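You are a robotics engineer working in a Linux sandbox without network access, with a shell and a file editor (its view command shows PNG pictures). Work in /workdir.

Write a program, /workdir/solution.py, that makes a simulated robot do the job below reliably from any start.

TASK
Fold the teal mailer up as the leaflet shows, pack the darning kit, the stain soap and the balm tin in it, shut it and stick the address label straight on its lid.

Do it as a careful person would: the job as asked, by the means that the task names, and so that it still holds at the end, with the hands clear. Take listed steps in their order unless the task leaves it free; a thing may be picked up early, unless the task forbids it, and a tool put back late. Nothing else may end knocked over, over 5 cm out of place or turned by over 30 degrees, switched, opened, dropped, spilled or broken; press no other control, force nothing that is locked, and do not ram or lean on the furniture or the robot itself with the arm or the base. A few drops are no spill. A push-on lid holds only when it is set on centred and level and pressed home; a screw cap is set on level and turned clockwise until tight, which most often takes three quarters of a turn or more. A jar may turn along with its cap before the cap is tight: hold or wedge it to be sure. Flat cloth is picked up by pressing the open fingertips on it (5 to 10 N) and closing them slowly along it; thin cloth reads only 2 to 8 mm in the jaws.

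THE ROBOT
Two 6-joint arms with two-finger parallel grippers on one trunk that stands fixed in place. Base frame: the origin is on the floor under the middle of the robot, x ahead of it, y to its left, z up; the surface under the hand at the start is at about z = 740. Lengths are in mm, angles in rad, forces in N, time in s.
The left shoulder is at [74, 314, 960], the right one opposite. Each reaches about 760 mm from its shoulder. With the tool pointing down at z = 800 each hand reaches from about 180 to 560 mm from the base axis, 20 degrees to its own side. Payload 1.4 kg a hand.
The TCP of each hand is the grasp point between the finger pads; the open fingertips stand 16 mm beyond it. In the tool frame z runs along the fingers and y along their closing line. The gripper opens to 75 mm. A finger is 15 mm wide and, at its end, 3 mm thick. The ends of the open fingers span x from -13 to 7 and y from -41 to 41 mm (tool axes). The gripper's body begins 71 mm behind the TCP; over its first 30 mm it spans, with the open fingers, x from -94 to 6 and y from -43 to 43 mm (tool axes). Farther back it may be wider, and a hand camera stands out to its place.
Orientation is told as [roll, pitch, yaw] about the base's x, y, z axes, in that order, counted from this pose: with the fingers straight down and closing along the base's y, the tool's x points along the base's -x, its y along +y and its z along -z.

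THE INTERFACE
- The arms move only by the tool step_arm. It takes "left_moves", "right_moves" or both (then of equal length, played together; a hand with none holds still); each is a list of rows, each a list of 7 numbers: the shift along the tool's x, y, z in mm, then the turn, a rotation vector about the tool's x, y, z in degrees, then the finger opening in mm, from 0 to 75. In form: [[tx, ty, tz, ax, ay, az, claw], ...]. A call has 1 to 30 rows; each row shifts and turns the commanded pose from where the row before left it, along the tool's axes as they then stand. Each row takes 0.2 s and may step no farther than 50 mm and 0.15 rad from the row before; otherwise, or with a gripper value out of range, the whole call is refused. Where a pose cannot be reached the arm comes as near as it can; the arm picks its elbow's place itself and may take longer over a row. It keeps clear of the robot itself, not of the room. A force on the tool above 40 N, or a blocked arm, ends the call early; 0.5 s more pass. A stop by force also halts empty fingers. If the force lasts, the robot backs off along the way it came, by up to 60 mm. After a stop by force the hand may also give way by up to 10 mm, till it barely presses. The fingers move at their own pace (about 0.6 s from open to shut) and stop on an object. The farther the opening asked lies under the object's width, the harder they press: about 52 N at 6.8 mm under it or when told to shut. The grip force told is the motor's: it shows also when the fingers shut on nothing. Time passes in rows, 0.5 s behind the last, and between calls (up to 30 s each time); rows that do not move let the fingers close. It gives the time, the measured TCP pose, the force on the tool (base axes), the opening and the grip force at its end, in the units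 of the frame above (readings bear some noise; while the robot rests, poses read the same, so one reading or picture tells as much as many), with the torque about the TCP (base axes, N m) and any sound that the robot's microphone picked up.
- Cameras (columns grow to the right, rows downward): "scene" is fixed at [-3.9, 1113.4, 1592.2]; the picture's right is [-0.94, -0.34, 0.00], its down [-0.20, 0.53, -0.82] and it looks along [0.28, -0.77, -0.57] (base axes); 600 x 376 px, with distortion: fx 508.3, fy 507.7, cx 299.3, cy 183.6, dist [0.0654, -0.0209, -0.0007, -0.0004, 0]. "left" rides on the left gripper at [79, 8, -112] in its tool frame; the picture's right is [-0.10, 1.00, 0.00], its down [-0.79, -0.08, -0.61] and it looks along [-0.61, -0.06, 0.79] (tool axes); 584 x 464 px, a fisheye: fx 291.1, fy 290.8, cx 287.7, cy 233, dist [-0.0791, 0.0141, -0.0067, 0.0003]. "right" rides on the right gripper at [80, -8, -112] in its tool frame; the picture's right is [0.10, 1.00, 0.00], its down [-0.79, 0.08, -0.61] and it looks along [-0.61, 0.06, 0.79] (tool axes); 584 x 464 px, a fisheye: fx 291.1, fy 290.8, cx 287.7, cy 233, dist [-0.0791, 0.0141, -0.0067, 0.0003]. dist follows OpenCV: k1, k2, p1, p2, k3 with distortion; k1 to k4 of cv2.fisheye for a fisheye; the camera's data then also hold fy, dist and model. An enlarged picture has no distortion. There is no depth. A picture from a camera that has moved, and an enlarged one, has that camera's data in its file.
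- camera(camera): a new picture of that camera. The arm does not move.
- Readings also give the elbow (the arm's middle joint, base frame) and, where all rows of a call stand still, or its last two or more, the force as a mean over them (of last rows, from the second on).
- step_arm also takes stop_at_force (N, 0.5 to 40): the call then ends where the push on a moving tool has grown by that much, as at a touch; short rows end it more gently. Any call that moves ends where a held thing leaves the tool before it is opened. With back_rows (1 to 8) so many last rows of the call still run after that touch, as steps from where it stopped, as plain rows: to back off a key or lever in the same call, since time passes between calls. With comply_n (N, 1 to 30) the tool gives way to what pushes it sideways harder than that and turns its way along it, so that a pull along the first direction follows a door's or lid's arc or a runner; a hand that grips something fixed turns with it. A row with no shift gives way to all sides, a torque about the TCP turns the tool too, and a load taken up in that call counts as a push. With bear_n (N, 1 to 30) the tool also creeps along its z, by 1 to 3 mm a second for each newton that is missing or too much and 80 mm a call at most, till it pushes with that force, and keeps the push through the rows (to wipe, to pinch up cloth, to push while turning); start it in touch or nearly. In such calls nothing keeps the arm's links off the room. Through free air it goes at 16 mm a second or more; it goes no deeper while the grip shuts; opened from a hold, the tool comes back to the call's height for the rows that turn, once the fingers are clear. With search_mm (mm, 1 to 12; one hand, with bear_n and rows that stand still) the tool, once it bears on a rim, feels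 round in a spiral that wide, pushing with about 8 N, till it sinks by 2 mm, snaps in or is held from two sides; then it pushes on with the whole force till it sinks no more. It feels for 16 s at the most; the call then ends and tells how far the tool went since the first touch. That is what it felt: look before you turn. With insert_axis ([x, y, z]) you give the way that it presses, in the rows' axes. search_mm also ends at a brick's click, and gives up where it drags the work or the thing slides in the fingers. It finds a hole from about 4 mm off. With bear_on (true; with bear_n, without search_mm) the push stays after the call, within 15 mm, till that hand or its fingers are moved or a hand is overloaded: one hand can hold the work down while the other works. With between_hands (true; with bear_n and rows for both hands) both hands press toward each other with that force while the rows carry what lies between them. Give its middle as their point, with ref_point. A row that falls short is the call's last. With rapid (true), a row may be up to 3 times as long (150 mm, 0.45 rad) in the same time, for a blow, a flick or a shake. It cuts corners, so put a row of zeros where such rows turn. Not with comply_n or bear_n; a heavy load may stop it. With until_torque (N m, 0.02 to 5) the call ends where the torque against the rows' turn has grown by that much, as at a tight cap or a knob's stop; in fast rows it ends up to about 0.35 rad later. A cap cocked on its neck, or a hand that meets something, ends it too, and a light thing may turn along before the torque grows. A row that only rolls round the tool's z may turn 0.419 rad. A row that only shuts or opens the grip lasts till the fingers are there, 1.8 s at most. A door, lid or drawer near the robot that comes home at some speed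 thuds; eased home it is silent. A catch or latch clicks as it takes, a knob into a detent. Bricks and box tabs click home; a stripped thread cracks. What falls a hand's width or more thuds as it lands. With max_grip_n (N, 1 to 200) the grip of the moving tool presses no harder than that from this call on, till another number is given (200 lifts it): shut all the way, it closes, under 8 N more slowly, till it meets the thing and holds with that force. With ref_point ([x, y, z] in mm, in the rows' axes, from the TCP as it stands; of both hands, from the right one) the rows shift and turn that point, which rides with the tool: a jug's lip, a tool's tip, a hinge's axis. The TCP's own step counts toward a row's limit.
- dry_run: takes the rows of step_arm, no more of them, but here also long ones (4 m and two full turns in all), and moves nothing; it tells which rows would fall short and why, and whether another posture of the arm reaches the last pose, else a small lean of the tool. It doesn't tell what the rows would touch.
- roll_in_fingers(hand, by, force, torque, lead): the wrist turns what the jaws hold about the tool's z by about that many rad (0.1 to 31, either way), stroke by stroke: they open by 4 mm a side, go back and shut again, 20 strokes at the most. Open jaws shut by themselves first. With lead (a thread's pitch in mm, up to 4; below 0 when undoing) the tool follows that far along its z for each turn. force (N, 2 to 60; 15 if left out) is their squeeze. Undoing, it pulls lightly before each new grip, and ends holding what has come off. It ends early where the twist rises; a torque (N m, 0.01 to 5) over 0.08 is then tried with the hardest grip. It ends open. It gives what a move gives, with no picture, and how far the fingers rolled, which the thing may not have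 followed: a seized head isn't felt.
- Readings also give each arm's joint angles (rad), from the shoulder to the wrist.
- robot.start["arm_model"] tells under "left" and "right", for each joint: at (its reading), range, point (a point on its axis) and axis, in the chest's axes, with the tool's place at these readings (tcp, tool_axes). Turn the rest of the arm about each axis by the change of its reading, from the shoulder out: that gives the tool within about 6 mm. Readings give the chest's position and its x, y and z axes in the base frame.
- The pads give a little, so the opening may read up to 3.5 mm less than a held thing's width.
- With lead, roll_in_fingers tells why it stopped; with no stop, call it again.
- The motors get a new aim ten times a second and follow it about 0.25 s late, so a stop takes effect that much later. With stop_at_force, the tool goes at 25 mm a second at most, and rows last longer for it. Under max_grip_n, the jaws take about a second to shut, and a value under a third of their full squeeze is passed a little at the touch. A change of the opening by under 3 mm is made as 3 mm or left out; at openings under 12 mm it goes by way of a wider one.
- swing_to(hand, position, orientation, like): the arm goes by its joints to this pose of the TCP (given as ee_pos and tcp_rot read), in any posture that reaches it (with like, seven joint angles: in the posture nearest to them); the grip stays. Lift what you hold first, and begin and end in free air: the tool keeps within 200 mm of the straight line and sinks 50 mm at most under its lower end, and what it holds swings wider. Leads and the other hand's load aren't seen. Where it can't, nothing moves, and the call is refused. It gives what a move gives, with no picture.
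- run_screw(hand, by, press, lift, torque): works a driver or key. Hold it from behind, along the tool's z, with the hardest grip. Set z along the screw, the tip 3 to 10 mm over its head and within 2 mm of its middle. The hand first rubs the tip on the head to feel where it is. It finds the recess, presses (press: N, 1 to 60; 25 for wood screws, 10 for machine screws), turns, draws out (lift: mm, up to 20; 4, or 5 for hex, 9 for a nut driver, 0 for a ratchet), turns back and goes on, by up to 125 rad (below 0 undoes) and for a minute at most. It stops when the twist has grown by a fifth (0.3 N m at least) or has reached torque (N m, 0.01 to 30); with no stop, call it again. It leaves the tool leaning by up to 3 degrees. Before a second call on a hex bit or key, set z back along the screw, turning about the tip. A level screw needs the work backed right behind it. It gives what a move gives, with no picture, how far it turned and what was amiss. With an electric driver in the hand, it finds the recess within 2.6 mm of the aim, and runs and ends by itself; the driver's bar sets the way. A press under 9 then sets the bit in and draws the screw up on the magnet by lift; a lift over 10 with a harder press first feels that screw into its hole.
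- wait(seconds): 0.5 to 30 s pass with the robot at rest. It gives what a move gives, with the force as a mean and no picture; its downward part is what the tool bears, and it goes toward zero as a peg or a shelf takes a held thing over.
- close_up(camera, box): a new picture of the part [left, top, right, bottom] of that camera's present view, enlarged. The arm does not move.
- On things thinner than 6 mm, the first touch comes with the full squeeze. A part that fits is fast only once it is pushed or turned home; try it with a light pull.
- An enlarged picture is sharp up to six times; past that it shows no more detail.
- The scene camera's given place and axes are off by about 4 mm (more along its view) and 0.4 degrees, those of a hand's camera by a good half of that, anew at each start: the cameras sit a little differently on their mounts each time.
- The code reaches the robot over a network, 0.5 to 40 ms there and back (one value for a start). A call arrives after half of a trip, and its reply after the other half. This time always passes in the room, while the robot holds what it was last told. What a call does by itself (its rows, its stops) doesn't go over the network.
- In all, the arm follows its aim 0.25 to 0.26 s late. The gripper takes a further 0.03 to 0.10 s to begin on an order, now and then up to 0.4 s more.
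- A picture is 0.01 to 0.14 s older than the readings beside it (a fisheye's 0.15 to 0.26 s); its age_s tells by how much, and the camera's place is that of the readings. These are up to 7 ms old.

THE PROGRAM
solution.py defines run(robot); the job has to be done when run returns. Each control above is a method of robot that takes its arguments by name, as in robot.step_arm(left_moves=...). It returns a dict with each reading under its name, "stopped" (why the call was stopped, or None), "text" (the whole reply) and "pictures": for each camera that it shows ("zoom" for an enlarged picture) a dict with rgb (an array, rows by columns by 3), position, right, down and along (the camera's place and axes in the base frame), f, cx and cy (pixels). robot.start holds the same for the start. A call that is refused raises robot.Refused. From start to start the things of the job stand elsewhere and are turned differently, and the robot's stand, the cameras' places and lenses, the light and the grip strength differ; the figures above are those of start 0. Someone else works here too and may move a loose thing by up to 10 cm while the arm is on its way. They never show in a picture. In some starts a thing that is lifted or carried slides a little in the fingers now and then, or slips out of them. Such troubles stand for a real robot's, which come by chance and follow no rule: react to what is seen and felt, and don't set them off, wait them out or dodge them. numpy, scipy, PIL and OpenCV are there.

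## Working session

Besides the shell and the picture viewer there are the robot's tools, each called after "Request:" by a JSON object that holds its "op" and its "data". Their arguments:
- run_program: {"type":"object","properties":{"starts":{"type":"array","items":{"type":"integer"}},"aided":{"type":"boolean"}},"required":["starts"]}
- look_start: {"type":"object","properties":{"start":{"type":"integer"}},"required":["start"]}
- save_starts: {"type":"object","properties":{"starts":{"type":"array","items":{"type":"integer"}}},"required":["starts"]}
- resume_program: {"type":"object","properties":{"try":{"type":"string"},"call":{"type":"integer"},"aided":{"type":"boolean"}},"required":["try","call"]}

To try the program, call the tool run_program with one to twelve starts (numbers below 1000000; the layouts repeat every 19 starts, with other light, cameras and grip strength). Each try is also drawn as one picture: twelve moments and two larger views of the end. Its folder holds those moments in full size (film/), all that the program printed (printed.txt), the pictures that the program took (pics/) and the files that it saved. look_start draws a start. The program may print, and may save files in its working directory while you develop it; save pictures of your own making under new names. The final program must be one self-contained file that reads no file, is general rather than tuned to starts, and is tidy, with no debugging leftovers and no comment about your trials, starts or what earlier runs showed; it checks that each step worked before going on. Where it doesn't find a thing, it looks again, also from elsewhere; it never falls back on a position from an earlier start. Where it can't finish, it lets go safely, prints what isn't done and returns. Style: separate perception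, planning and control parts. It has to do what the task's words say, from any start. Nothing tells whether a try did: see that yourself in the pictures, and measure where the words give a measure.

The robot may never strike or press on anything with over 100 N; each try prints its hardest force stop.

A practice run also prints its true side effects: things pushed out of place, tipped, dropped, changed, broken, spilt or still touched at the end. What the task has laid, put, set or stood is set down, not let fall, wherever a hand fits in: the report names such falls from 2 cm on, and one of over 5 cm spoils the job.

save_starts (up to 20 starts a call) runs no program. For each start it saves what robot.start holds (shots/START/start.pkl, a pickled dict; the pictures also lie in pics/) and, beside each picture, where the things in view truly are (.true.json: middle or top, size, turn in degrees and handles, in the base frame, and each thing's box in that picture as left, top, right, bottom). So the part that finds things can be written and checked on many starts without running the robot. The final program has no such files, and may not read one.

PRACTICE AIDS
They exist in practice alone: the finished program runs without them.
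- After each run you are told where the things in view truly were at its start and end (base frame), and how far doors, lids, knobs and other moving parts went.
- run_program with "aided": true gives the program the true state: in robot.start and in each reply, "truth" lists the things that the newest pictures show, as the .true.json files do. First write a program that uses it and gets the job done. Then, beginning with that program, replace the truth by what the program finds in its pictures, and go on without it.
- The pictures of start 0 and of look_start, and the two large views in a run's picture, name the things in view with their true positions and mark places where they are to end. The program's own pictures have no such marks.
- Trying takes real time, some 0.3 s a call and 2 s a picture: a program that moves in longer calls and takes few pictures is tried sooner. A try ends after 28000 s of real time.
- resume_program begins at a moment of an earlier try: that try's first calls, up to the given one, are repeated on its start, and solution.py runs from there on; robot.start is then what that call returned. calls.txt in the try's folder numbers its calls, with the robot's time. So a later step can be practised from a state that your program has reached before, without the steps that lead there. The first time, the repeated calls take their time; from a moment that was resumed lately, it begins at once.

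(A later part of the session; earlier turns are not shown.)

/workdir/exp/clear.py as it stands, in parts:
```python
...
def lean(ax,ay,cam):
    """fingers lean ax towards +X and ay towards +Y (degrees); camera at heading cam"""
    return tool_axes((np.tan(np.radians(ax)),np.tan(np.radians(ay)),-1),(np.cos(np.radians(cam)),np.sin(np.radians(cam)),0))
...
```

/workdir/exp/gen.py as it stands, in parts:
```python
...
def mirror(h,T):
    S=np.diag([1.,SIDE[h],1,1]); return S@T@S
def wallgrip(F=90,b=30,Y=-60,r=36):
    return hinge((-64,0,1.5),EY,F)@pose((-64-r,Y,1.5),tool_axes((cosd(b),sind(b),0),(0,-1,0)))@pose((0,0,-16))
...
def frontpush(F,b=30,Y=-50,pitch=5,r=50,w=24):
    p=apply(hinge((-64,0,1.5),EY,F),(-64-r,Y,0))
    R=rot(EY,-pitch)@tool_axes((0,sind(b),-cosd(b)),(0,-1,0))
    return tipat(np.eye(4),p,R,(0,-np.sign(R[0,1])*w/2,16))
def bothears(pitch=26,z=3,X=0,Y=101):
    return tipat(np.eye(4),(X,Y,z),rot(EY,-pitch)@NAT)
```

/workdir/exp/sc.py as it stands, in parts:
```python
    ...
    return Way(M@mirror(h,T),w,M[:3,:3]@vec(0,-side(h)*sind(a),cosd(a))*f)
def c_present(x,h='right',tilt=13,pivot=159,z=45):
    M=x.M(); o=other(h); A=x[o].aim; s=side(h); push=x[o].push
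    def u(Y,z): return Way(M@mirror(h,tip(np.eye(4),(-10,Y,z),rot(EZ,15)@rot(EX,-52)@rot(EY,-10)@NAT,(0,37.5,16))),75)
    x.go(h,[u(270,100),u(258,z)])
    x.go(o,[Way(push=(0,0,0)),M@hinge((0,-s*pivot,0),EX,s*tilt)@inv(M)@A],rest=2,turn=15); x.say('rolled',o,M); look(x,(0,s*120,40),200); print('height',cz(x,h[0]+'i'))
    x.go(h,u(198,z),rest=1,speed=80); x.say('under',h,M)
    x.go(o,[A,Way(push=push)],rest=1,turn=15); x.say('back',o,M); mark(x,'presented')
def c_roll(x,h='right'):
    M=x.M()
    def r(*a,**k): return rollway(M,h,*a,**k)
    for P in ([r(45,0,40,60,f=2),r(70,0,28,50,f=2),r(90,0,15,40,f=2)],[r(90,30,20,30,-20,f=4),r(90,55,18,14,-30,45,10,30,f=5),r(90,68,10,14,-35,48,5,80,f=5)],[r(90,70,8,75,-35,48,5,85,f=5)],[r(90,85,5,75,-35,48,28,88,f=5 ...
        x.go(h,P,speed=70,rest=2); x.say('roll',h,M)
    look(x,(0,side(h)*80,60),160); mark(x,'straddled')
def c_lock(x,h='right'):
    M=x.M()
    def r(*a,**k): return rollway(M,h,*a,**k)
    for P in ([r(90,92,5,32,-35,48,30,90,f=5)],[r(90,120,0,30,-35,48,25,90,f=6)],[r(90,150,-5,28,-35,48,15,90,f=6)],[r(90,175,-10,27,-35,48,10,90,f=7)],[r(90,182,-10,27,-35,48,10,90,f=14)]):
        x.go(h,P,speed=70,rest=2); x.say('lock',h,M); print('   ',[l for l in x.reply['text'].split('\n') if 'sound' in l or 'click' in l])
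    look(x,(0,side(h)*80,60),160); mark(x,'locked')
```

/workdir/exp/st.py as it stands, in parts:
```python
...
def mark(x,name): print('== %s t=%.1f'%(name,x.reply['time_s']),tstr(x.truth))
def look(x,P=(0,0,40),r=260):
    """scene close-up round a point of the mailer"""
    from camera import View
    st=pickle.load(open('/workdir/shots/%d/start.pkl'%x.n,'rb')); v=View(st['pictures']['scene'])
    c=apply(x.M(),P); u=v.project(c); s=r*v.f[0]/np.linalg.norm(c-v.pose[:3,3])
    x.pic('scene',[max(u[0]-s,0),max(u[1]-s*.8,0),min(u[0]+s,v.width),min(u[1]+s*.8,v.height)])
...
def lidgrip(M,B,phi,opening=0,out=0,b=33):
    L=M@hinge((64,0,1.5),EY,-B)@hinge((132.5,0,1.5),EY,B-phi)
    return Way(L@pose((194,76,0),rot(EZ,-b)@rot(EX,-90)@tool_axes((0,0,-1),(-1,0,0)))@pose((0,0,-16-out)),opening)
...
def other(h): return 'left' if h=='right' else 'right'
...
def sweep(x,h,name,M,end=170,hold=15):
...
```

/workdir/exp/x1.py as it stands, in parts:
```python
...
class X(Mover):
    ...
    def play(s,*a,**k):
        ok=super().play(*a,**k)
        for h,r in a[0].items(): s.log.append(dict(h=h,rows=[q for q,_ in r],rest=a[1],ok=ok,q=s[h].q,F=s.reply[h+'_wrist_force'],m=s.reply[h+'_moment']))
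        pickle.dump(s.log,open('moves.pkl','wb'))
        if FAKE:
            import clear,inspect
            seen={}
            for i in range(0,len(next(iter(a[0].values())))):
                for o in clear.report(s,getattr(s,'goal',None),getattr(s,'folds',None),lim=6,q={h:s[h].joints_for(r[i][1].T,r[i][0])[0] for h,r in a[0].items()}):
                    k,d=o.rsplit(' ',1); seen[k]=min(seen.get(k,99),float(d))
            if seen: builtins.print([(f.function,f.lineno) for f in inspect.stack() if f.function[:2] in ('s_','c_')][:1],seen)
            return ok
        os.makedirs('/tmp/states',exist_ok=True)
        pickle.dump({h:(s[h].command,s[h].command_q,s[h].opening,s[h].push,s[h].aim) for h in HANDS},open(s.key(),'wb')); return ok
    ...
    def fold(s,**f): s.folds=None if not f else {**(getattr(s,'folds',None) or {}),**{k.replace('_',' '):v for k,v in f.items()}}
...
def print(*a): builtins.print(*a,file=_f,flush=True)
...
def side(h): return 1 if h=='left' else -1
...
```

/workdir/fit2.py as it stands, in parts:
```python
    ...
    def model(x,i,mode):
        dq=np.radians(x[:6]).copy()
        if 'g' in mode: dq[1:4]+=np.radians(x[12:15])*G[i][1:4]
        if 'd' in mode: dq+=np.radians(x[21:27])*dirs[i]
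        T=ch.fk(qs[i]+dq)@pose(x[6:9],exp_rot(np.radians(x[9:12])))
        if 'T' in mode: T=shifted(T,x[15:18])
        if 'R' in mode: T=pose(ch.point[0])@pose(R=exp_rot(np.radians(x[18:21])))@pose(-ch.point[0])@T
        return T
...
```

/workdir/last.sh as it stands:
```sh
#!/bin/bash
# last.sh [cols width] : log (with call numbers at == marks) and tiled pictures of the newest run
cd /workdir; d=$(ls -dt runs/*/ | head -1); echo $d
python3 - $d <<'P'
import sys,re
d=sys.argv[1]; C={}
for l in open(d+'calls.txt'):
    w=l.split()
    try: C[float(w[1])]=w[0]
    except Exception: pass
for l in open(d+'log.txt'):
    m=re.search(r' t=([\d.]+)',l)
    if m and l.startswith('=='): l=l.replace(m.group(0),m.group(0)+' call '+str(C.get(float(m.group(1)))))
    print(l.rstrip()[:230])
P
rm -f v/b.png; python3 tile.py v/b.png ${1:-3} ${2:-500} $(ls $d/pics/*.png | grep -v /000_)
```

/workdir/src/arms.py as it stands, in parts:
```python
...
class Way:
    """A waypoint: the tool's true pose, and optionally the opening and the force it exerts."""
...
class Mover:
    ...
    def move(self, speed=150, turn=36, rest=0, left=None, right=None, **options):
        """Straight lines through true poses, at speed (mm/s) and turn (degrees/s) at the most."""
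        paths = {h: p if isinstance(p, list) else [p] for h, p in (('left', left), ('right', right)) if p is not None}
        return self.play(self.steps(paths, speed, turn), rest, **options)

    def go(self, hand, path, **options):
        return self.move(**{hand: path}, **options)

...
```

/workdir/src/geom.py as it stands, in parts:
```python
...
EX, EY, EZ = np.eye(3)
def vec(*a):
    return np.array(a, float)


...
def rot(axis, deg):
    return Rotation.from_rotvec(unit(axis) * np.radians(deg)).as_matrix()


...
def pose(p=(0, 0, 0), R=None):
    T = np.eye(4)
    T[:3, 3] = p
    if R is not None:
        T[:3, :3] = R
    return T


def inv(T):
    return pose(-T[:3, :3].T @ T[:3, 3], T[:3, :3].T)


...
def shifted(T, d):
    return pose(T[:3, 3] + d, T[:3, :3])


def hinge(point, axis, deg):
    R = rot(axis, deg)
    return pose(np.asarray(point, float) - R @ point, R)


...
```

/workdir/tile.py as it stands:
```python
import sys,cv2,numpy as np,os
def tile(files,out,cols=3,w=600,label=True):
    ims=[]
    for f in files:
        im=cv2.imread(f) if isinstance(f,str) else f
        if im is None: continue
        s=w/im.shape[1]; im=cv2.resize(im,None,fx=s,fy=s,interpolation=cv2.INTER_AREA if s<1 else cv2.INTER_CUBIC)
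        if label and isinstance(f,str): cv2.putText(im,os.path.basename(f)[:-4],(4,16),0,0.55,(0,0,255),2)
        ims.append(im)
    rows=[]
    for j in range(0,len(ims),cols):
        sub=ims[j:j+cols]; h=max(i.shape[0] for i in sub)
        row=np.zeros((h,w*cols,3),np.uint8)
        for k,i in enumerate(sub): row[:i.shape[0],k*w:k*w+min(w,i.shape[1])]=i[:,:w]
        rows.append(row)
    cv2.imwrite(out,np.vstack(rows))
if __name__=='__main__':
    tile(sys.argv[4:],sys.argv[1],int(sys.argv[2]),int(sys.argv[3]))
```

View /workdir/v/b.png

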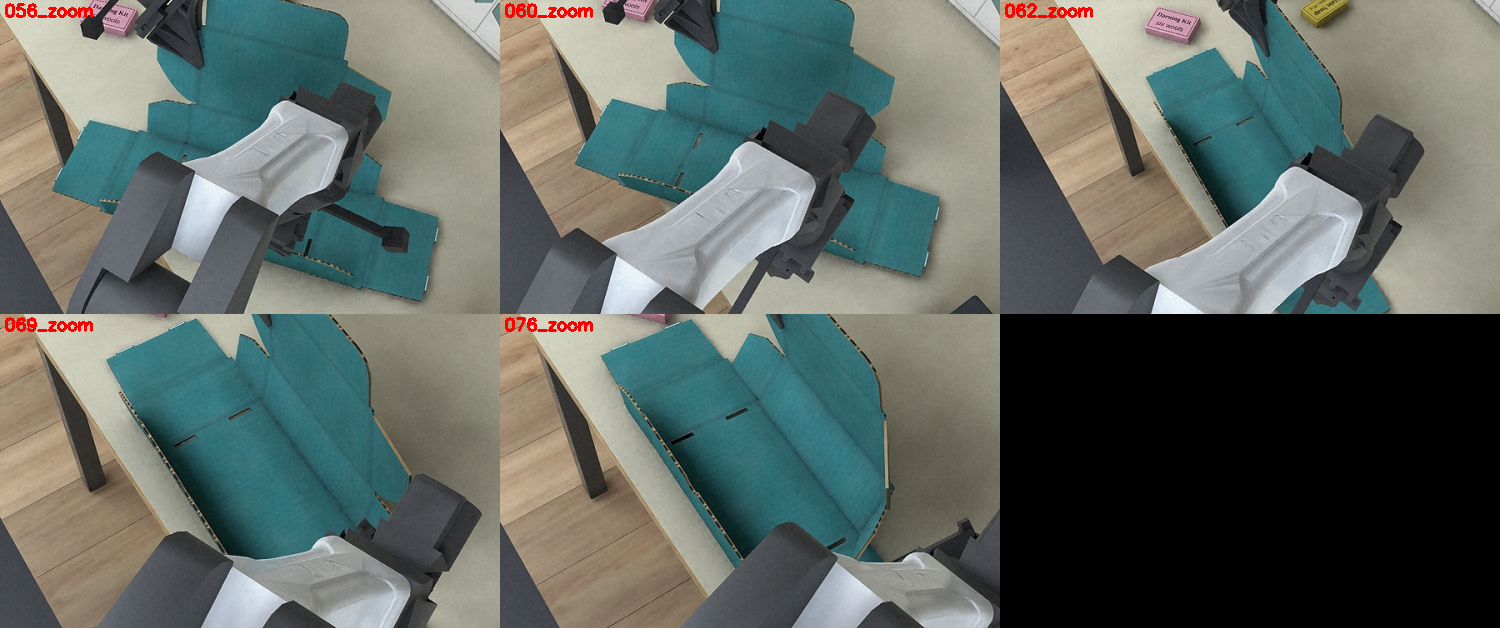

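```bash
cd /workdir
cat >> exp/sc.py <<'E'
def a_hold(x,G=pose((400,10,740),rot(EZ,-6))):
    M=x.M(); F=80 if FAKE else ang(x,'F')
    x.go('right',[Way(M@wallgrip(F,r=90,Y=-75),40),M@wallgrip(F,r=30,Y=-40)],rest=1); x.go('right',Way(opening=0),rest=2); x.say('pinch','right',M)
    A=x['left'].aim; x.go('left',[Way(push=(0,0,0)),Way(opening=50),A@pose((0,0,-100))])
    x.goal=G; x.go('left',Way(tip(G,(0,280,170),lean(10,-30,150)),0))
    x.go('right',[Way(G@wallgrip(90,r=30,Y=-40),push=(0,0,-2)),Way(push=(0,0,-14))],speed=60,turn=20,rest=2); x.say('hold','right',G); look(x,(0,0,40),200); mark(x,'held')
def a_both(x,grip=200,pitch=40,X0=25):
    M=x.M(); h='left'; x.fold(back=75,front=90)
    x.go(h,[Way(M@bothears(pitch,120,X0-45,125),60),M@bothears(pitch,70,X0-20,110),M@bothears(pitch,14,X0,106)],rest=1); x.say('straddle',h,M); x.fold()
    x.go(h,Way(M@bothears(pitch,14,X0,100),0),rest=4,max_grip_n=grip); x.say('pinch',h,M)
    A=x['right'].aim; x.go('right',[Way(push=(0,0,0)),Way(opening=40),A@pose((0,0,-70)),M@pose((0,-100,0))@inv(M)@A@pose((0,0,-70))],rest=2); x.say('free',h,M)
    x.go(h,Way(push=(0,0,-15)),rest=2); x.say('down',h,M); look(x,(0,60,40),160); mark(x,'both')
E
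cat > solution.py <<'E'
import sys; sys.path.insert(0,'/workdir/exp')
from sc import *
def run(robot):
    x=X(robot)
    if FAKE:
        x.goal=pose((423,3,740),rot(EZ,37)); x.move(left=lidgrip(x.goal,72,72),right=Way(x.goal@frontpush(72,30,-55,5,110),24))
    x.pic('scene',[200,150,400,330])
    a_hold(x)
    for n in ('front','back'): x.fold(back=72,front=90); sweep(x,'left',n,x.M(),hold=10)
    a_both(x,12)
E
python3 fake.py
```

```text
[] {'right finger/front': -2.0}
[] {'right finger/front': -2.0}
[] {'arms cam-finger': 3.0}
[] {'arms cam-finger': 19.0}
[] {'right finger/front': -2.0}
ok 21 calls 47 s
```

```bash
cd /workdir && sed -i "s/f.function\[:2\] in ('s_','c_')/f.function[1]=='_' or f.function[:5]=='sweep'/" exp/x1.py; sed -i 's/r=30,Y=-40/r=30,Y=-55/g' exp/sc.py; python3 fake.py
```

```text
[('sweep', 144)] {'right finger/front': -2.0}
[('sweep', 144)] {'right finger/front': -2.0}
[('sweep', 145)] {'arms cam-finger': 16.0}
[('a_both', 76)] {'right finger/front': -2.0}
ok 21 calls 47 s
```

```bash
cd /workdir && sed -i 's/r=30,Y=-55/r=30,Y=-66/g' exp/sc.py; python3 fake.py
```

```text
[('sweep', 144)] {'right finger/front': -2.0}
[('sweep', 144)] {'right finger/front': -2.0}
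[('sweep', 145)] {'arms cam-finger': 25.0}
[('a_both', 76)] {'right finger/front': -2.0}
ok 21 calls 47 s
```

Request:
{"op": "resume_program", "data": {"try": "038_start9", "call": 39, "aided": true}}

```text
start 9: the program ran to its end; ended at 187 s after 22 calls; force stops 0; side effects: care parcel left back ear is still touched; care parcel left front ear is still touched; picture: runs/040_start9/film.png
truly, at the start (base frame, mm): teal mailer middle [436.0, 37.0, 741.0], turned -104.0 degrees; darning kit middle [434.0, 381.0, 748.0], turned -53.0 degrees; teal mailer inside top [440.0, 36.0, 743.0], turned -104.0 degrees; stain soap middle [655.0, 276.0, 748.0], turned -172.0 degrees; balm tin middle [629.0, 367.0, 748.0], turned 85.0 degrees; address label middle [432.0, -355.0, 815.0], turned -90.0 degrees; teal mailer left front ear middle [373.0, 185.0, 741.0], turned to -0.0 degrees (shut 90.0, open 0.0); label feeder middle [470.0, -354.0, 777.0], turned -90.0 degrees; teal mailer left wall top middle [478.0, 207.0, 741.0], turned to 0.0 degrees (shut 90.0, open 0.0); teal mailer left inner wall middle [486.0, 243.0, 741.0], turned to 0.0 degrees (shut 90.0, open 0.0); teal mailer left outer wall middle [469.0, 171.0, 741.0], turned to 0.0 degrees (shut 90.0, open 0.0); teal mailer front wall middle [341.0, 60.0, 741.0], turned to 0.0 degrees (shut 90.0, open 0.0); teal mailer right inner wall middle [385.0, -168.0, 741.0], turned to 0.0 degrees (shut 90.0, open 0.0); teal mailer left back ear middle [560.0, 139.0, 741.0], turned to 0.0 degrees (shut 90.0, open 0.0); teal mailer right wall top middle [394.0, -133.0, 741.0], turned to 0.0 degrees (shut 90.0, open 0.0); teal mailer right front ear middle [311.0, -65.0, 741.0], turned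 to -0.0 degrees (shut 90.0, open 0.0)
truly, at the end (base frame, mm): teal mailer middle [416.0, 10.0, 741.0], turned -97.0 degrees; darning kit middle [434.0, 381.0, 748.0], turned -53.0 degrees; teal mailer inside top [420.0, 10.0, 743.0], turned -97.0 degrees; stain soap middle [655.0, 276.0, 748.0], turned -172.0 degrees; balm tin middle [629.0, 367.0, 748.0], turned 85.0 degrees; address label middle [432.0, -355.0, 815.0], turned -90.0 degrees; teal mailer left back ear middle [472.0, 104.0, 781.0], turned to 89.1 degrees (shut 90.0, open 0.0); teal mailer left outer wall middle [432.0, 147.0, 742.0], turned to 0.2 degrees (shut 90.0, open 0.0); teal mailer left front ear middle [387.0, 116.0, 779.0], turned to 87.2 degrees (shut 90.0, open 0.0); teal mailer left wall top middle [437.0, 184.0, 742.0], turned to 0.4 degrees (shut 90.0, open 0.0); teal mailer right front ear middle [331.0, -109.0, 774.0], turned to -1.1 degrees (shut 90.0, open 0.0); teal mailer left inner wall middle [441.0, 220.0, 742.0], turned to -0.0 degrees (shut 90.0, open 0.0); teal mailer back wall middle [488.0, 1.0, 774.0], turned to 74.8 degrees (shut 90.0, open 0.0); teal mailer front wall middle [347.0, 19.0, 775.0], turned to 80.3 degrees (shut 90.0, open 0.0); teal mailer right inner wall middle [390.0, -200.0, 742.0], turned to 0.6 degrees (shut 90.0, open 0.0); teal mailer left lid wing middle [527.0, 115.0, 868.0], turned to 2.1 degrees (shut 90.0, open 0.0)
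truly, parts that move: teal mailer left front ear turns from 90 (shut) to 0 (open) degrees: -0 at the start, -1.1 to 149.5 on the way, 87.2 at the end; teal mailer left wall top turns from 90 (shut) to 0 (open) degrees: 0 at the start, 0 to 0.4 on the way, 0.4 at the end; teal mailer left inner wall turns from 90 (shut) to 0 (open) degrees: 0 at the start, 0 to 0 on the way, -0 at the end; teal mailer left outer wall turns from 90 (shut) to 0 (open) degrees: 0 at the start, 0 to 0.5 on the way, 0.2 at the end; teal mailer front wall turns from 90 (shut) to 0 (open) degrees: 0 at the start, 0 to 88.1 on the way, 80.3 at the end; teal mailer right inner wall turns from 90 (shut) to 0 (open) degrees: 0 at the start, 0 to 0.6 on the way, 0.6 at the end; teal mailer left back ear turns from 90 (shut) to 0 (open) degrees: 0 at the start, 0 to 134.5 on the way, 89.1 at the end; teal mailer right wall top turns from 90 (shut) to 0 (open) degrees: 0 at the start, 0 to 0.8 on the way, 0.7 at the end
```

```bash
cd /workdir && ./last.sh 3 500
```

```text
runs/040_start9/
pinch tip [-68.6 -66.9  33.2] err [ 0.5 -0.9  2.1] F [ 0.4 -0.8  0.8] w2.2 | [422.0, 3.0, 742.0] 37 t1 B=68.8 F=80.3 L=4.2 lbe=0.3 lw=-2.1 rbe=-1.2 rfe=-1.1 rt=0.8
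hold tip [-55.9 -66.3  29.9] err [ 7.8 -0.2 -1.5] F [ 2.6  0.3 13.4] w2.2 | [410.0, 13.0, 742.0] -5 t0 B=69.6 F=88.1 L=0.3 rbe=-1.2 rfe=-1.1 ri=0.6 ro=0.3 rt=0.8
== held t=133.5 call 46 [410.0, 13.0, 742.0] -5 t0 B=69.6 F=88.1 L=0.3 rbe=-1.2 rfe=-1.1 ri=0.6 ro=0.3 rt=0.8
front ear tip [-37.7  68.3  10.7] err [11.6  8.2 -3.2] F [ 4.   2.8 -0.8] w0.0 | [410.0, 13.0, 742.0] -6 t0 B=69.6 F=87.9 lbe=0.3 lfe=149.3 lt=0.4 rfe=-1.1 rt=0.8
== front ear t=154.2 call 51 [410.0, 13.0, 742.0] -6 t0 F=87.9 lbe=0.3 lfe=88 lt=0.4 rbe=-1.2 rfe=-1.1 rt=0.8
back ear tip [42.4 62.8  9.5] err [-7.   2.9 -4.2] F [-2.4  1.7  0.6] w0.0 | [415.0, 8.0, 742.0] -9 t0 B=73 F=87.8 lbe=133.9 lfe=111.1 lt=0.4 lw=2.2 rfe=-1.1 rt=0.8
== back ear t=176.1 call 56 [414.0, 9.0, 742.0] -8 t0 F=87.9 lbe=79.6 lfe=85.5 lt=0.4 lw=2.2 rfe=-1.1 rt=0.7
straddle tip [ 23.8 105.8  13.5] err [-1.2 -0.3 -0.4] F [-3.1  0.5  1.4] w60.0 | [414.0, 9.0, 742.0] -8 t0 B=70.2 F=87.9 lbe=79.6 lfe=85.5 lt=0.4 rfe=-1.1 rt=0.7
pinch tip [ 25.6 100.7  13.7] err [ 0.6  0.7 -0.3] F [-0.4  0.6  0.3] w27.6 | [414.0, 9.0, 742.0] -8 t0 B=70.2 F=87.9 lbe=79.6 lfe=85.5 lt=0.4 rfe=-1.1 rt=0.7
free tip [ 25.5 100.6  13.5] err [ 0.5  0.6 -0.5] F [0.4 0.3 0.3] w2.8 | [416.0, 10.0, 741.0] -7 t0 B=70.3 F=80.3 lbe=89 lfe=87.1 lt=0.4 rfe=-1.1 ri=0.6 rt=0.7
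down tip [ 20.  102.4   8.7] err [-4.7  2.4 -5. ] F [ 0.7  0.8 14.5] w2.8 | [416.0, 10.0, 741.0] -7 t0 B=74.8 F=80.3 lbe=89.1 lfe=87.2 lt=0.4 lw=2.1 rfe=-1.1 ri=0.6
== both t=187.0 call 61 [416.0, 10.0, 741.0] -7 t0 B=74.8 F=80.3 lbe=89.1 lfe=87.2 lt=0.4 lw=2.1 rfe=-1.1 ri=0.6
```

View /workdir/v/b.png

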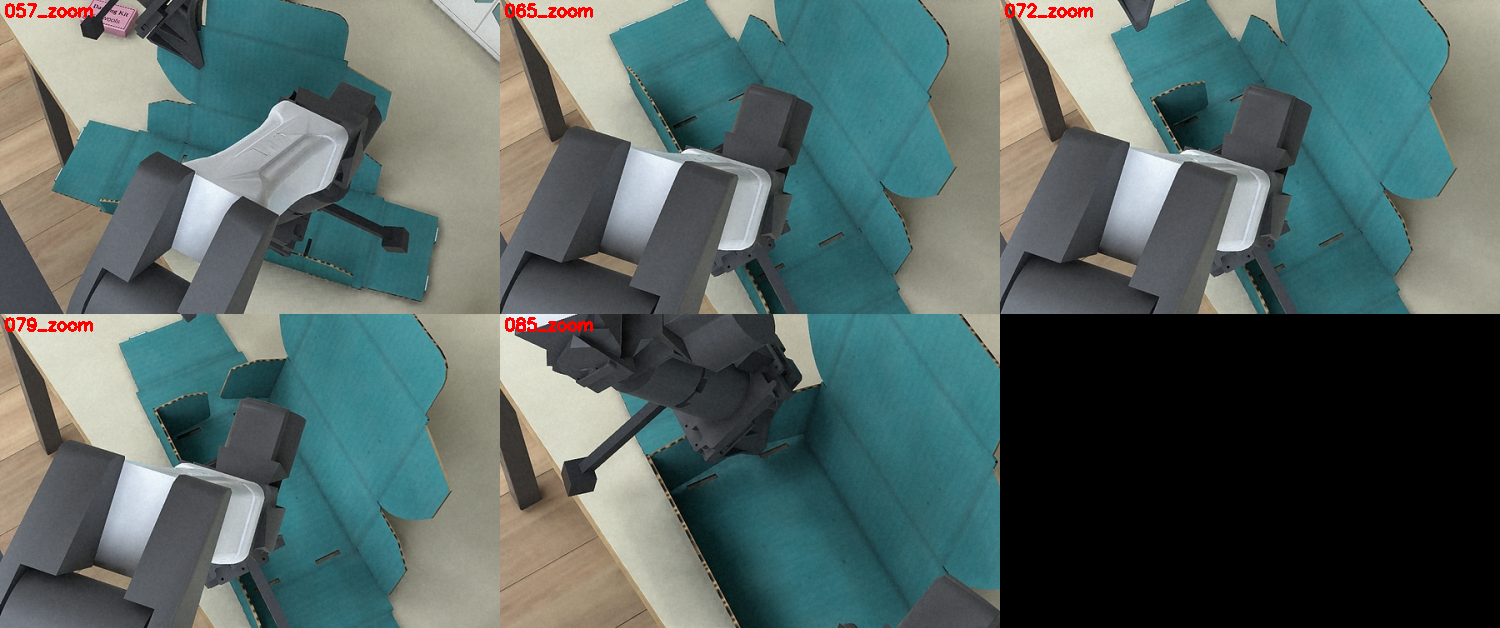

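```bash
cd /workdir && python3 - <<'E'
s=open('/workdir/exp/sc.py').read()
a=s.index('def a_both')
s=s[:a]+'''def a_both(x,grip=10,pitch=40,X0=29,z0=30):
    M=x.M(); h='left'; x.fold(back=70,front=90)
    x.go(h,[Way(M@bothears(pitch,120,X0-45,125),60),M@bothears(pitch,80,X0-20,110),M@bothears(pitch,z0,X0,106)],rest=1); x.say('straddle',h,M); x.fold()
    x.go(h,Way(M@bothears(pitch,z0,X0,100),14),rest=1); x.go(h,Way(opening=0),rest=8,max_grip_n=grip); x.say('pinch',h,M); print('grip',x.reply['left_grasp_force'])
    x.go(h,Way(M@bothears(pitch+6,z0-16,X0-8,100),push=(0,0,-5)),rest=2,speed=40); x.say('pull',h,M)
    x.go(h,Way(push=M[:3,:3]@vec(-2,0,-14)),rest=2); x.say('down',h,M)
    x.go(h,Way(push=(0,0,-14)),rest=4,max_grip_n=200); x.say('squeeze',h,M); print('grip',x.reply['left_grasp_force'])
    A=x['right'].aim; x.go('right',[Way(push=(0,0,0)),Way(opening=40),A@pose((0,0,-70)),M@pose((0,-100,0))@inv(M)@A@pose((0,0,-70))],rest=2); x.say('free',h,M)
    look(x,(0,60,40),160); mark(x,'both')
'''
open('/workdir/exp/sc.py','w').write(s)
E
cat > solution.py <<'E'
import sys; sys.path.insert(0,'/workdir/exp')
from sc import *
def run(robot):
    x=X(robot)
    if FAKE:
        x.goal=pose((414,9,740),rot(EZ,-8)); x.move(left=Way(tip(x.goal,(0,240,120),lean(5,-50,90)),0),right=Way(x.goal@wallgrip(90,Y=-66),0))
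    x.pic('scene',[200,150,400,330])
    a_both(x)
E
python3 fake.py
```

```text
[('a_both', 76)] {'right finger/front': -2.0}
ok 10 calls 19 s
```

Request:
{"op": "resume_program", "data": {"try": "040_start9", "call": 56, "aided": true}}

```text
start 9: the program ran to its end; ended at 192 s after 9 calls; force stops 0; side effects: care parcel left front ear is still touched; care parcel left back ear is still touched; picture: runs/041_start9/film.png
truly, at the start (base frame, mm): teal mailer middle [436.0, 37.0, 741.0], turned -104.0 degrees; darning kit middle [434.0, 381.0, 748.0], turned -53.0 degrees; teal mailer inside top [440.0, 36.0, 743.0], turned -104.0 degrees; stain soap middle [655.0, 276.0, 748.0], turned -172.0 degrees; balm tin middle [629.0, 367.0, 748.0], turned 85.0 degrees; address label middle [432.0, -355.0, 815.0], turned -90.0 degrees; teal mailer left front ear middle [373.0, 185.0, 741.0], turned to -0.0 degrees (shut 90.0, open 0.0); label feeder middle [470.0, -354.0, 777.0], turned -90.0 degrees; teal mailer left wall top middle [478.0, 207.0, 741.0], turned to 0.0 degrees (shut 90.0, open 0.0); teal mailer left inner wall middle [486.0, 243.0, 741.0], turned to 0.0 degrees (shut 90.0, open 0.0); teal mailer left outer wall middle [469.0, 171.0, 741.0], turned to 0.0 degrees (shut 90.0, open 0.0); teal mailer front wall middle [341.0, 60.0, 741.0], turned to 0.0 degrees (shut 90.0, open 0.0); teal mailer right inner wall middle [385.0, -168.0, 741.0], turned to 0.0 degrees (shut 90.0, open 0.0); teal mailer left back ear middle [560.0, 139.0, 741.0], turned to 0.0 degrees (shut 90.0, open 0.0); teal mailer right wall top middle [394.0, -133.0, 741.0], turned to 0.0 degrees (shut 90.0, open 0.0); teal mailer right front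 ear middle [311.0, -65.0, 741.0], turned to -0.0 degrees (shut 90.0, open 0.0)
truly, at the end (base frame, mm): teal mailer middle [414.0, 9.0, 742.0], turned -98.0 degrees; darning kit middle [434.0, 381.0, 748.0], turned -53.0 degrees; teal mailer inside top [417.0, 8.0, 743.0], turned -98.0 degrees; stain soap middle [655.0, 276.0, 748.0], turned -172.0 degrees; balm tin middle [629.0, 367.0, 748.0], turned 85.0 degrees; address label middle [432.0, -355.0, 815.0], turned -90.0 degrees; teal mailer left back ear middle [474.0, 101.0, 782.0], turned to 90.3 degrees (shut 90.0, open 0.0); teal mailer left front ear middle [392.0, 115.0, 775.0], turned to 86.2 degrees (shut 90.0, open 0.0); teal mailer left outer wall middle [433.0, 145.0, 742.0], turned to 0.2 degrees (shut 90.0, open 0.0); teal mailer left wall top middle [438.0, 182.0, 742.0], turned to 0.4 degrees (shut 90.0, open 0.0); teal mailer right front ear middle [331.0, -110.0, 774.0], turned to -1.1 degrees (shut 90.0, open 0.0); teal mailer back wall middle [488.0, -2.0, 774.0], turned to 71.0 degrees (shut 90.0, open 0.0); teal mailer left inner wall middle [443.0, 218.0, 742.0], turned to -0.0 degrees (shut 90.0, open 0.0); teal mailer left lid wing middle [534.0, 110.0, 866.0], turned to 2.1 degrees (shut 90.0, open 0.0); teal mailer right inner wall middle [384.0, -201.0, 743.0], turned to 0.6 degrees (shut 90.0, open 0.0); teal mailer front wall middle [349.0, 18.0, 775.0], turned to 88.5 degrees (shut 90.0, open 0.0)
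truly, parts that move: teal mailer left front ear turns from 90 (shut) to 0 (open) degrees: -0 at the start, -1.1 to 149.5 on the way, 86.2 at the end; teal mailer left wall top turns from 90 (shut) to 0 (open) degrees: 0 at the start, 0 to 0.4 on the way, 0.4 at the end; teal mailer left inner wall turns from 90 (shut) to 0 (open) degrees: 0 at the start, 0 to 0 on the way, -0 at the end; teal mailer left outer wall turns from 90 (shut) to 0 (open) degrees: 0 at the start, 0 to 0.5 on the way, 0.2 at the end; teal mailer front wall turns from 90 (shut) to 0 (open) degrees: 0 at the start, 0 to 88.5 on the way, 88.5 at the end; teal mailer right inner wall turns from 90 (shut) to 0 (open) degrees: 0 at the start, 0 to 0.6 on the way, 0.6 at the end; teal mailer left back ear turns from 90 (shut) to 0 (open) degrees: 0 at the start, 0 to 134.5 on the way, 90.3 at the end; teal mailer right wall top turns from 90 (shut) to 0 (open) degrees: 0 at the start, 0 to 0.8 on the way, 0.7 at the end
```

```bash
cd /workdir && ./last.sh 3 500
```

```text
runs/041_start9/
straddle tip [ 26.7 105.6  29.5] err [-2.3 -0.5 -0.5] F [-1.5  0.2  0.8] w60.0 | [414.0, 9.0, 742.0] -8 t0 B=70.2 F=87.9 lbe=79.6 lfe=85.5 lt=0.4 lw=2.2 rfe=-1.1
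pinch tip [28.7 98.9 30.4] err [-0.3 -1.   0.4] F [-0.2  0.2  0.7] w2.8 | [414.0, 9.0, 742.0] -8 t0 B=70.2 F=87.9 lbe=89.5 lfe=85.5 lt=0.4 lw=2.2 rfe=-1.1
grip 13.3
pull tip [29.8 98.6 29.4] err [ 8.4 -1.3 14.9] F [-2.7  1.1 12.9] w2.8 | [414.0, 9.0, 741.0] -8 t0 B=71 F=88.3 lbe=90 lfe=85.6 lt=0.4 lw=2.2 rfe=-1.1
down tip [ 26.8 100.4  27.1] err [ 5.5  0.3 12.7] F [-2.7  2.3 22.2] w2.8 | [414.0, 9.0, 741.0] -8 t0 B=71 F=88.5 lbe=90.4 lfe=85.9 lt=0.4 lw=2.2 rfe=-1.1
squeeze tip [27.6 99.9 27.3] err [ 6.2 -0.2 13. ] F [-3.   1.9 22.2] w2.2 | [414.0, 9.0, 741.0] -8 t0 B=71 F=88.4 lbe=90.3 lfe=86.2 lt=0.4 lw=2.1 rfe=-1.1
grip 52.6
free tip [ 27.5 100.   27.3] err [ 6.2 -0.1 13. ] F [-3.2  2.2 21.8] w2.2 | [414.0, 9.0, 742.0] -8 t0 B=71 F=88.5 lbe=90.3 lfe=86.2 lt=0.4 lw=2.1 rfe=-1.1 ri=0.6
== both t=192.0 call 65 [414.0, 9.0, 742.0] -8 t0 B=71 F=88.5 lbe=90.3 lfe=86.2 lt=0.4 lw=2.1 rfe=-1.1 ri=0.6
```

```bash
cd /workdir
python3 - <<'E'
s=open('/workdir/exp/sc.py').read()
a=s.index('def a_both')
s=s[:a]+'''def wg(h,*a,**k): return mirror(other(h),wallgrip(*a,**k))
def a_release(x,h):
    A=x[h].aim; x.go(h,[Way(push=(0,0,0)),Way(opening=40),A@pose((0,0,-80)),shifted(A@pose((0,0,-80)),(20,side(h)*110,20))])
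def a_wall(x,h,G):
    look(x,(0,0,40),200); M=x.M(); F=78
    x.go(h,[Way(M@wg(h,F,r=110,Y=-100),40),M@wg(h,F,r=80,Y=-85),M@wg(h,F,r=30,Y=-66)],rest=1); x.go(h,Way(opening=0),rest=2); x.say('pinch',h,M)
    x.goal=G; x.go(h,[Way(G@wg(h,90,r=30,Y=-66),push=(0,0,-2)),Way(push=(0,0,-14))],speed=60,turn=20,rest=2); x.say('hold',h,G); look(x,(0,0,40),200); mark(x,'held')
def eargrip(h,B,X0=24,z=24,pitch=33,out=0,Y=100): return hinge((64,0,1.5),EY,90-B)@mirror(h,bothears(pitch,z,X0,Y))@pose((0,0,-out))
def a_ear(x,h):
    M=x.M(); B=72 if FAKE else ang(x,'B'); B=72 if np.isnan(B) else B; x.fold(back=B,front=88)
    x.go(h,[Way(M@eargrip(h,B,out=80,Y=125),50),M@eargrip(h,B,out=45,Y=108),M@eargrip(h,B,Y=105)],rest=1); x.fold(); x.go(h,Way(M@eargrip(h,B),0),rest=2); x.say('ear pinch',h,M)
    x.go(h,[M@eargrip(h,91),Way(push=(0,0,-14))],speed=50,turn=20,rest=2); x.say('upright',h,M); look(x,(0,0,40),200); mark(x,'ear held')
'''
s=s.replace("def c_present(x,h='right',tilt=13,pivot=159,z=45):","def c_present(x,h='right',tilt=13,pivot=103,z=35):")
open('/workdir/exp/sc.py','w').write(s)
E
cat > solution.py <<'E'
import sys; sys.path.insert(0,'/workdir/exp')
from sc import *
def run(robot):
    x=X(robot)
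    if FAKE:
        x.goal=pose((414,9,740),rot(EZ,-8)); x.move(left=Way(tip(x.goal,(0,240,120),lean(5,-50,90)),0),right=Way(x.goal@wallgrip(90,Y=-66),0))
    x.pic('scene',[200,150,400,330])
    a_release(x,'right'); a_wall(x,'left',pose((405,60,740),rot(EZ,4)))
    for n in ('front','back'): x.fold(back=72,front=90); sweep(x,'right',n,x.M(),hold=10)
    a_ear(x,'right'); a_release(x,'left'); look(x,(0,0,40),200); mark(x,'ready')
E
python3 fake.py
```

```text
[('sweep', 144)] {'left finger/front': -2.0}
[('sweep', 144)] {'left finger/front': -2.0}
[('sweep', 145)] {'arms finger-cam': 25.0}
[('a_ear', 84)] {'left finger/front': -4.0, 'right finger/lid': 2.0, 'right finger/right wing': 2.0}
ok 22 calls 46 s
```

Request:
{"op": "resume_program", "data": {"try": "040_start9", "call": 56, "aided": true}}

```text
start 9: the program ran to its end; ended at 243 s after 23 calls; force stops 0; side effects: care parcel right back ear is still touched; picture: runs/042_start9/film.png
truly, at the start (base frame, mm): teal mailer middle [436.0, 37.0, 741.0], turned -104.0 degrees; darning kit middle [434.0, 381.0, 748.0], turned -53.0 degrees; teal mailer inside top [440.0, 36.0, 743.0], turned -104.0 degrees; stain soap middle [655.0, 276.0, 748.0], turned -172.0 degrees; balm tin middle [629.0, 367.0, 748.0], turned 85.0 degrees; address label middle [432.0, -355.0, 815.0], turned -90.0 degrees; teal mailer left front ear middle [373.0, 185.0, 741.0], turned to -0.0 degrees (shut 90.0, open 0.0); label feeder middle [470.0, -354.0, 777.0], turned -90.0 degrees; teal mailer left wall top middle [478.0, 207.0, 741.0], turned to 0.0 degrees (shut 90.0, open 0.0); teal mailer left inner wall middle [486.0, 243.0, 741.0], turned to 0.0 degrees (shut 90.0, open 0.0); teal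 mailer left outer wall middle [469.0, 171.0, 741.0], turned to 0.0 degrees (shut 90.0, open 0.0); teal mailer front wall middle [341.0, 60.0, 741.0], turned to 0.0 degrees (shut 90.0, open 0.0); teal mailer right inner wall middle [385.0, -168.0, 741.0], turned to 0.0 degrees (shut 90.0, open 0.0); teal mailer left back ear middle [560.0, 139.0, 741.0], turned to 0.0 degrees (shut 90.0, open 0.0); teal mailer right wall top middle [394.0, -133.0, 741.0], turned to 0.0 degrees (shut 90.0, open 0.0); teal mailer right front ear middle [311.0, -65.0, 741.0], turned to -0.0 degrees (shut 90.0, open 0.0)
truly, at the end (base frame, mm): teal mailer middle [422.0, 54.0, 742.0], turned -87.0 degrees; darning kit middle [434.0, 381.0, 748.0], turned -53.0 degrees; stain soap middle [655.0, 276.0, 748.0], turned -172.0 degrees; balm tin middle [629.0, 367.0, 748.0], turned 85.0 degrees; address label middle [432.0, -355.0, 815.0], turned -90.0 degrees; teal mailer right back ear middle [463.0, -44.0, 774.0], turned to 89.8 degrees (shut 90.0, open 0.0); teal mailer right outer wall middle [430.0, -83.0, 742.0], turned to 0.2 degrees (shut 90.0, open 0.0); teal mailer right front ear middle [384.0, -47.0, 780.0], turned to 93.0 degrees (shut 90.0, open 0.0); teal mailer right wall top middle [432.0, -121.0, 742.0], turned to 0.7 degrees (shut 90.0, open 0.0); teal mailer right lid wing middle [493.0, -60.0, 873.0], turned to 1.4 degrees (shut 90.0, open 0.0); teal mailer back wall middle [486.0, 58.0, 776.0], turned to 89.7 degrees (shut 90.0, open 0.0); teal mailer right inner wall middle [434.0, -157.0, 743.0], turned to 0.6 degrees (shut 90.0, open 0.0); teal mailer front wall middle [350.0, 50.0, 774.0], turned to 75.9 degrees (shut 90.0, open 0.0); teal mailer left inner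 wall middle [409.0, 265.0, 743.0], turned to -0.0 degrees (shut 90.0, open 0.0); teal mailer lid middle [486.0, 58.0, 872.0], turned to 0.2 degrees (shut 90.0, open 0.0); teal mailer left wall top middle [411.0, 228.0, 742.0], turned to 0.3 degrees (shut 90.0, open 0.0)
truly, parts that move: teal mailer left front ear turns from 90 (shut) to 0 (open) degrees: -0 at the start, -0 to 85.5 on the way, 85.5 at the end; teal mailer left wall top turns from 90 (shut) to 0 (open) degrees: 0 at the start, 0 to 0.4 on the way, 0.3 at the end; teal mailer left inner wall turns from 90 (shut) to 0 (open) degrees: 0 at the start, 0 to 0 on the way, -0 at the end; teal mailer left outer wall turns from 90 (shut) to 0 (open) degrees: 0 at the start, 0 to 1 on the way, 0.6 at the end; teal mailer front wall turns from 90 (shut) to 0 (open) degrees: 0 at the start, 0 to 87.9 on the way, 75.9 at the end; teal mailer right inner wall turns from 90 (shut) to 0 (open) degrees: 0 at the start, 0 to 0.6 on the way, 0.6 at the end; teal mailer left back ear turns from 90 (shut) to 0 (open) degrees: 0 at the start, 0 to 79.6 on the way, 79.5 at the end; teal mailer right wall top turns from 90 (shut) to 0 (open) degrees: 0 at the start, 0 to 0.7 on the way, 0.7 at the end
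```

```bash
cd /workdir && ./last.sh 4 400
```

```text
runs/042_start9/
pinch tip [-69.7  64.8  32.3] err [ 0.5 -1.1  1.4] F [-0.8  0.6  0.8] w2.2 | [414.0, 9.0, 742.0] -8 t0 F=77.8 lbe=79.6 lfe=85.5 lt=0.4 rfe=-1.1 ri=0.6 rt=0.7
hold tip [-50.9  57.9  32.1] err [12.4 -8.   0.5] F [ 0.1 -2.8 10.2] w2.2 | [419.0, 47.0, 743.0] 2 t1 B=70.3 F=85.8 lbe=79.6 lfe=85.5 lo=1 lt=0.4 rfe=-1.1 ri=0.6 rt=0.7
== held t=188.9 call 63 [419.0, 47.0, 743.0] 2 t1 B=70.3 F=85.8 lbe=79.6 lfe=85.5 lo=1 lt=0.4 rfe=-1.1 ri=0.6 rt=0.7
front ear tip [-41.  -66.1  11.2] err [ 8.4 -6.1 -2.7] F [ 3.6 -1.6 -1.4] w0.0 | [420.0, 49.0, 743.0] 2 t1 F=85.9 lbe=79.6 lfe=85.5 lo=0.7 lt=0.3 rbe=-1.2 rfe=156.1 ri=0.6 rt=0.7
== front ear t=210.2 call 68 [419.0, 50.0, 742.0] 2 t0 F=85.9 lbe=79.6 lfe=85.5 lo=0.7 lt=0.3 rbe=-1.2 rfe=93.1 ri=0.6 rt=0.7
back ear tip [ 43.1 -63.6   8.5] err [-6.3 -3.6 -5.3] F [-1.7 -1.6  0.6] w0.0 | [422.0, 54.0, 742.0] 4 t0 B=70.8 F=86.1 lbe=79.6 lfe=85.5 lo=0.6 lt=0.3 rbe=137.3 rfe=110.3 rt=0.7
== back ear t=232.1 call 73 [422.0, 54.0, 742.0] 4 t0 F=86.1 lbe=79.5 lfe=85.5 lo=0.6 lt=0.3 rbe=81.5 rfe=93.1 ri=0.6 rt=0.7
ear pinch tip [  32.9 -100.7   36. ] err [-0.  -0.9  0.8] F [-1.7 -0.9  0.2] w2.2 | [421.0, 54.0, 742.0] 4 t0 B=70.3 F=86.1 lbe=79.5 lfe=85.5 lo=0.6 rbe=89.5 rfe=93 rt=0.7 rw=1.4
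upright tip [  20.4 -102.    21.3] err [-3.  -1.9 -1.9] F [-0.7  0.8 14.6] w2.2 | [421.0, 54.0, 741.0] 4 t0 B=89.6 F=86.1 lbe=79.5 lfe=85.5 lo=0.6 rbe=90 rfe=93 rt=0.7 rw=1.4
== ear held t=239.5 call 77 [421.0, 54.0, 741.0] 4 t0 B=89.6 F=86.1 lbe=79.5 lfe=85.5 lo=0.6 rbe=90 rfe=93 rt=0.7 rw=1.4
== ready t=243.4 call 79 [422.0, 54.0, 742.0] 3 t0 B=89.7 F=75.9 rbe=89.8 rfe=93 ri=0.6 rt=0.7 rw=1.4
```

View /workdir/v/b.png

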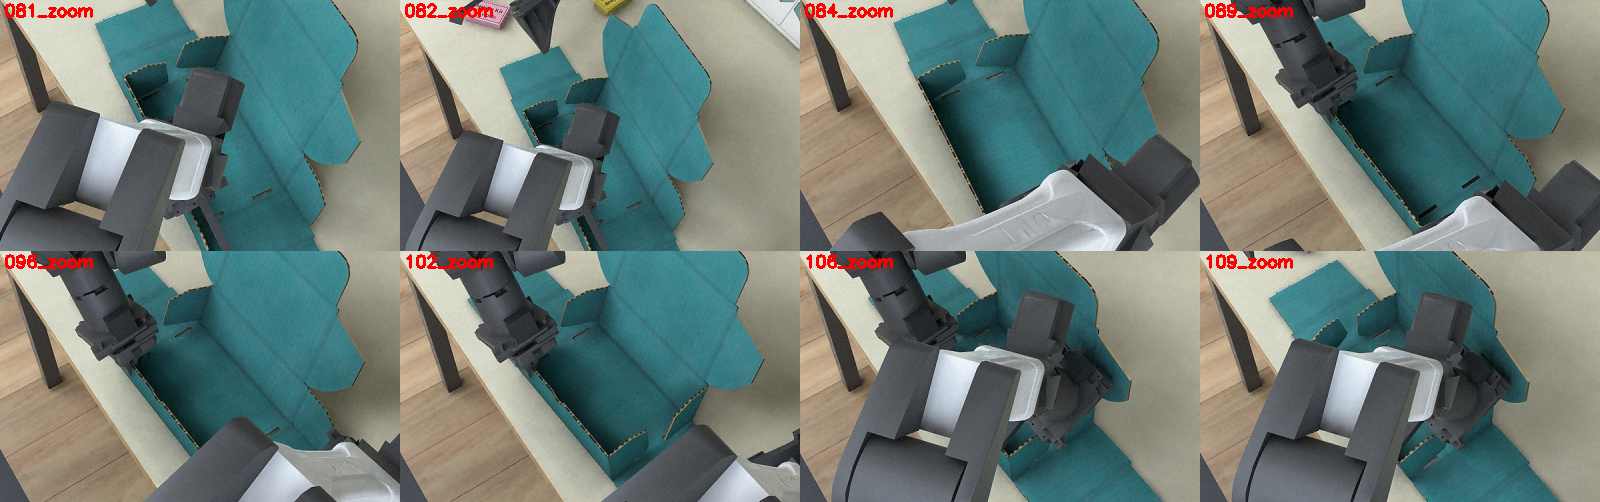

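```bash
cd /workdir && sed -i 's/tilt=13,pivot=103,z=35/tilt=9,pivot=200,z=25/' exp/sc.py && cat > solution.py <<'E'
import sys; sys.path.insert(0,'/workdir/exp')
from sc import *
def run(robot):
    x=X(robot)
    if FAKE:
        x.goal=pose((422,54,740),rot(EZ,3)); x.move(left=Way(tip(x.goal,(-60,210,120),lean(5,-30,90)),40),right=Way(x.goal@eargrip('right',91),0))
    x.pic('scene',[200,150,400,330])
    c_present(x,'left'); c_roll(x,'left'); c_lock(x,'left')
E
python3 fake.py
```

```text
[('c_lock', 66)] {'arms wrist-wrist': 5.0}
[('c_lock', 66)] {'arms wrist-wrist': -12.0}
[('c_lock', 66)] {'arms wrist-wrist': -12.0}
[('c_lock', 66)] {'arms wrist-wrist': -6.0}
ok 18 calls 30 s
```

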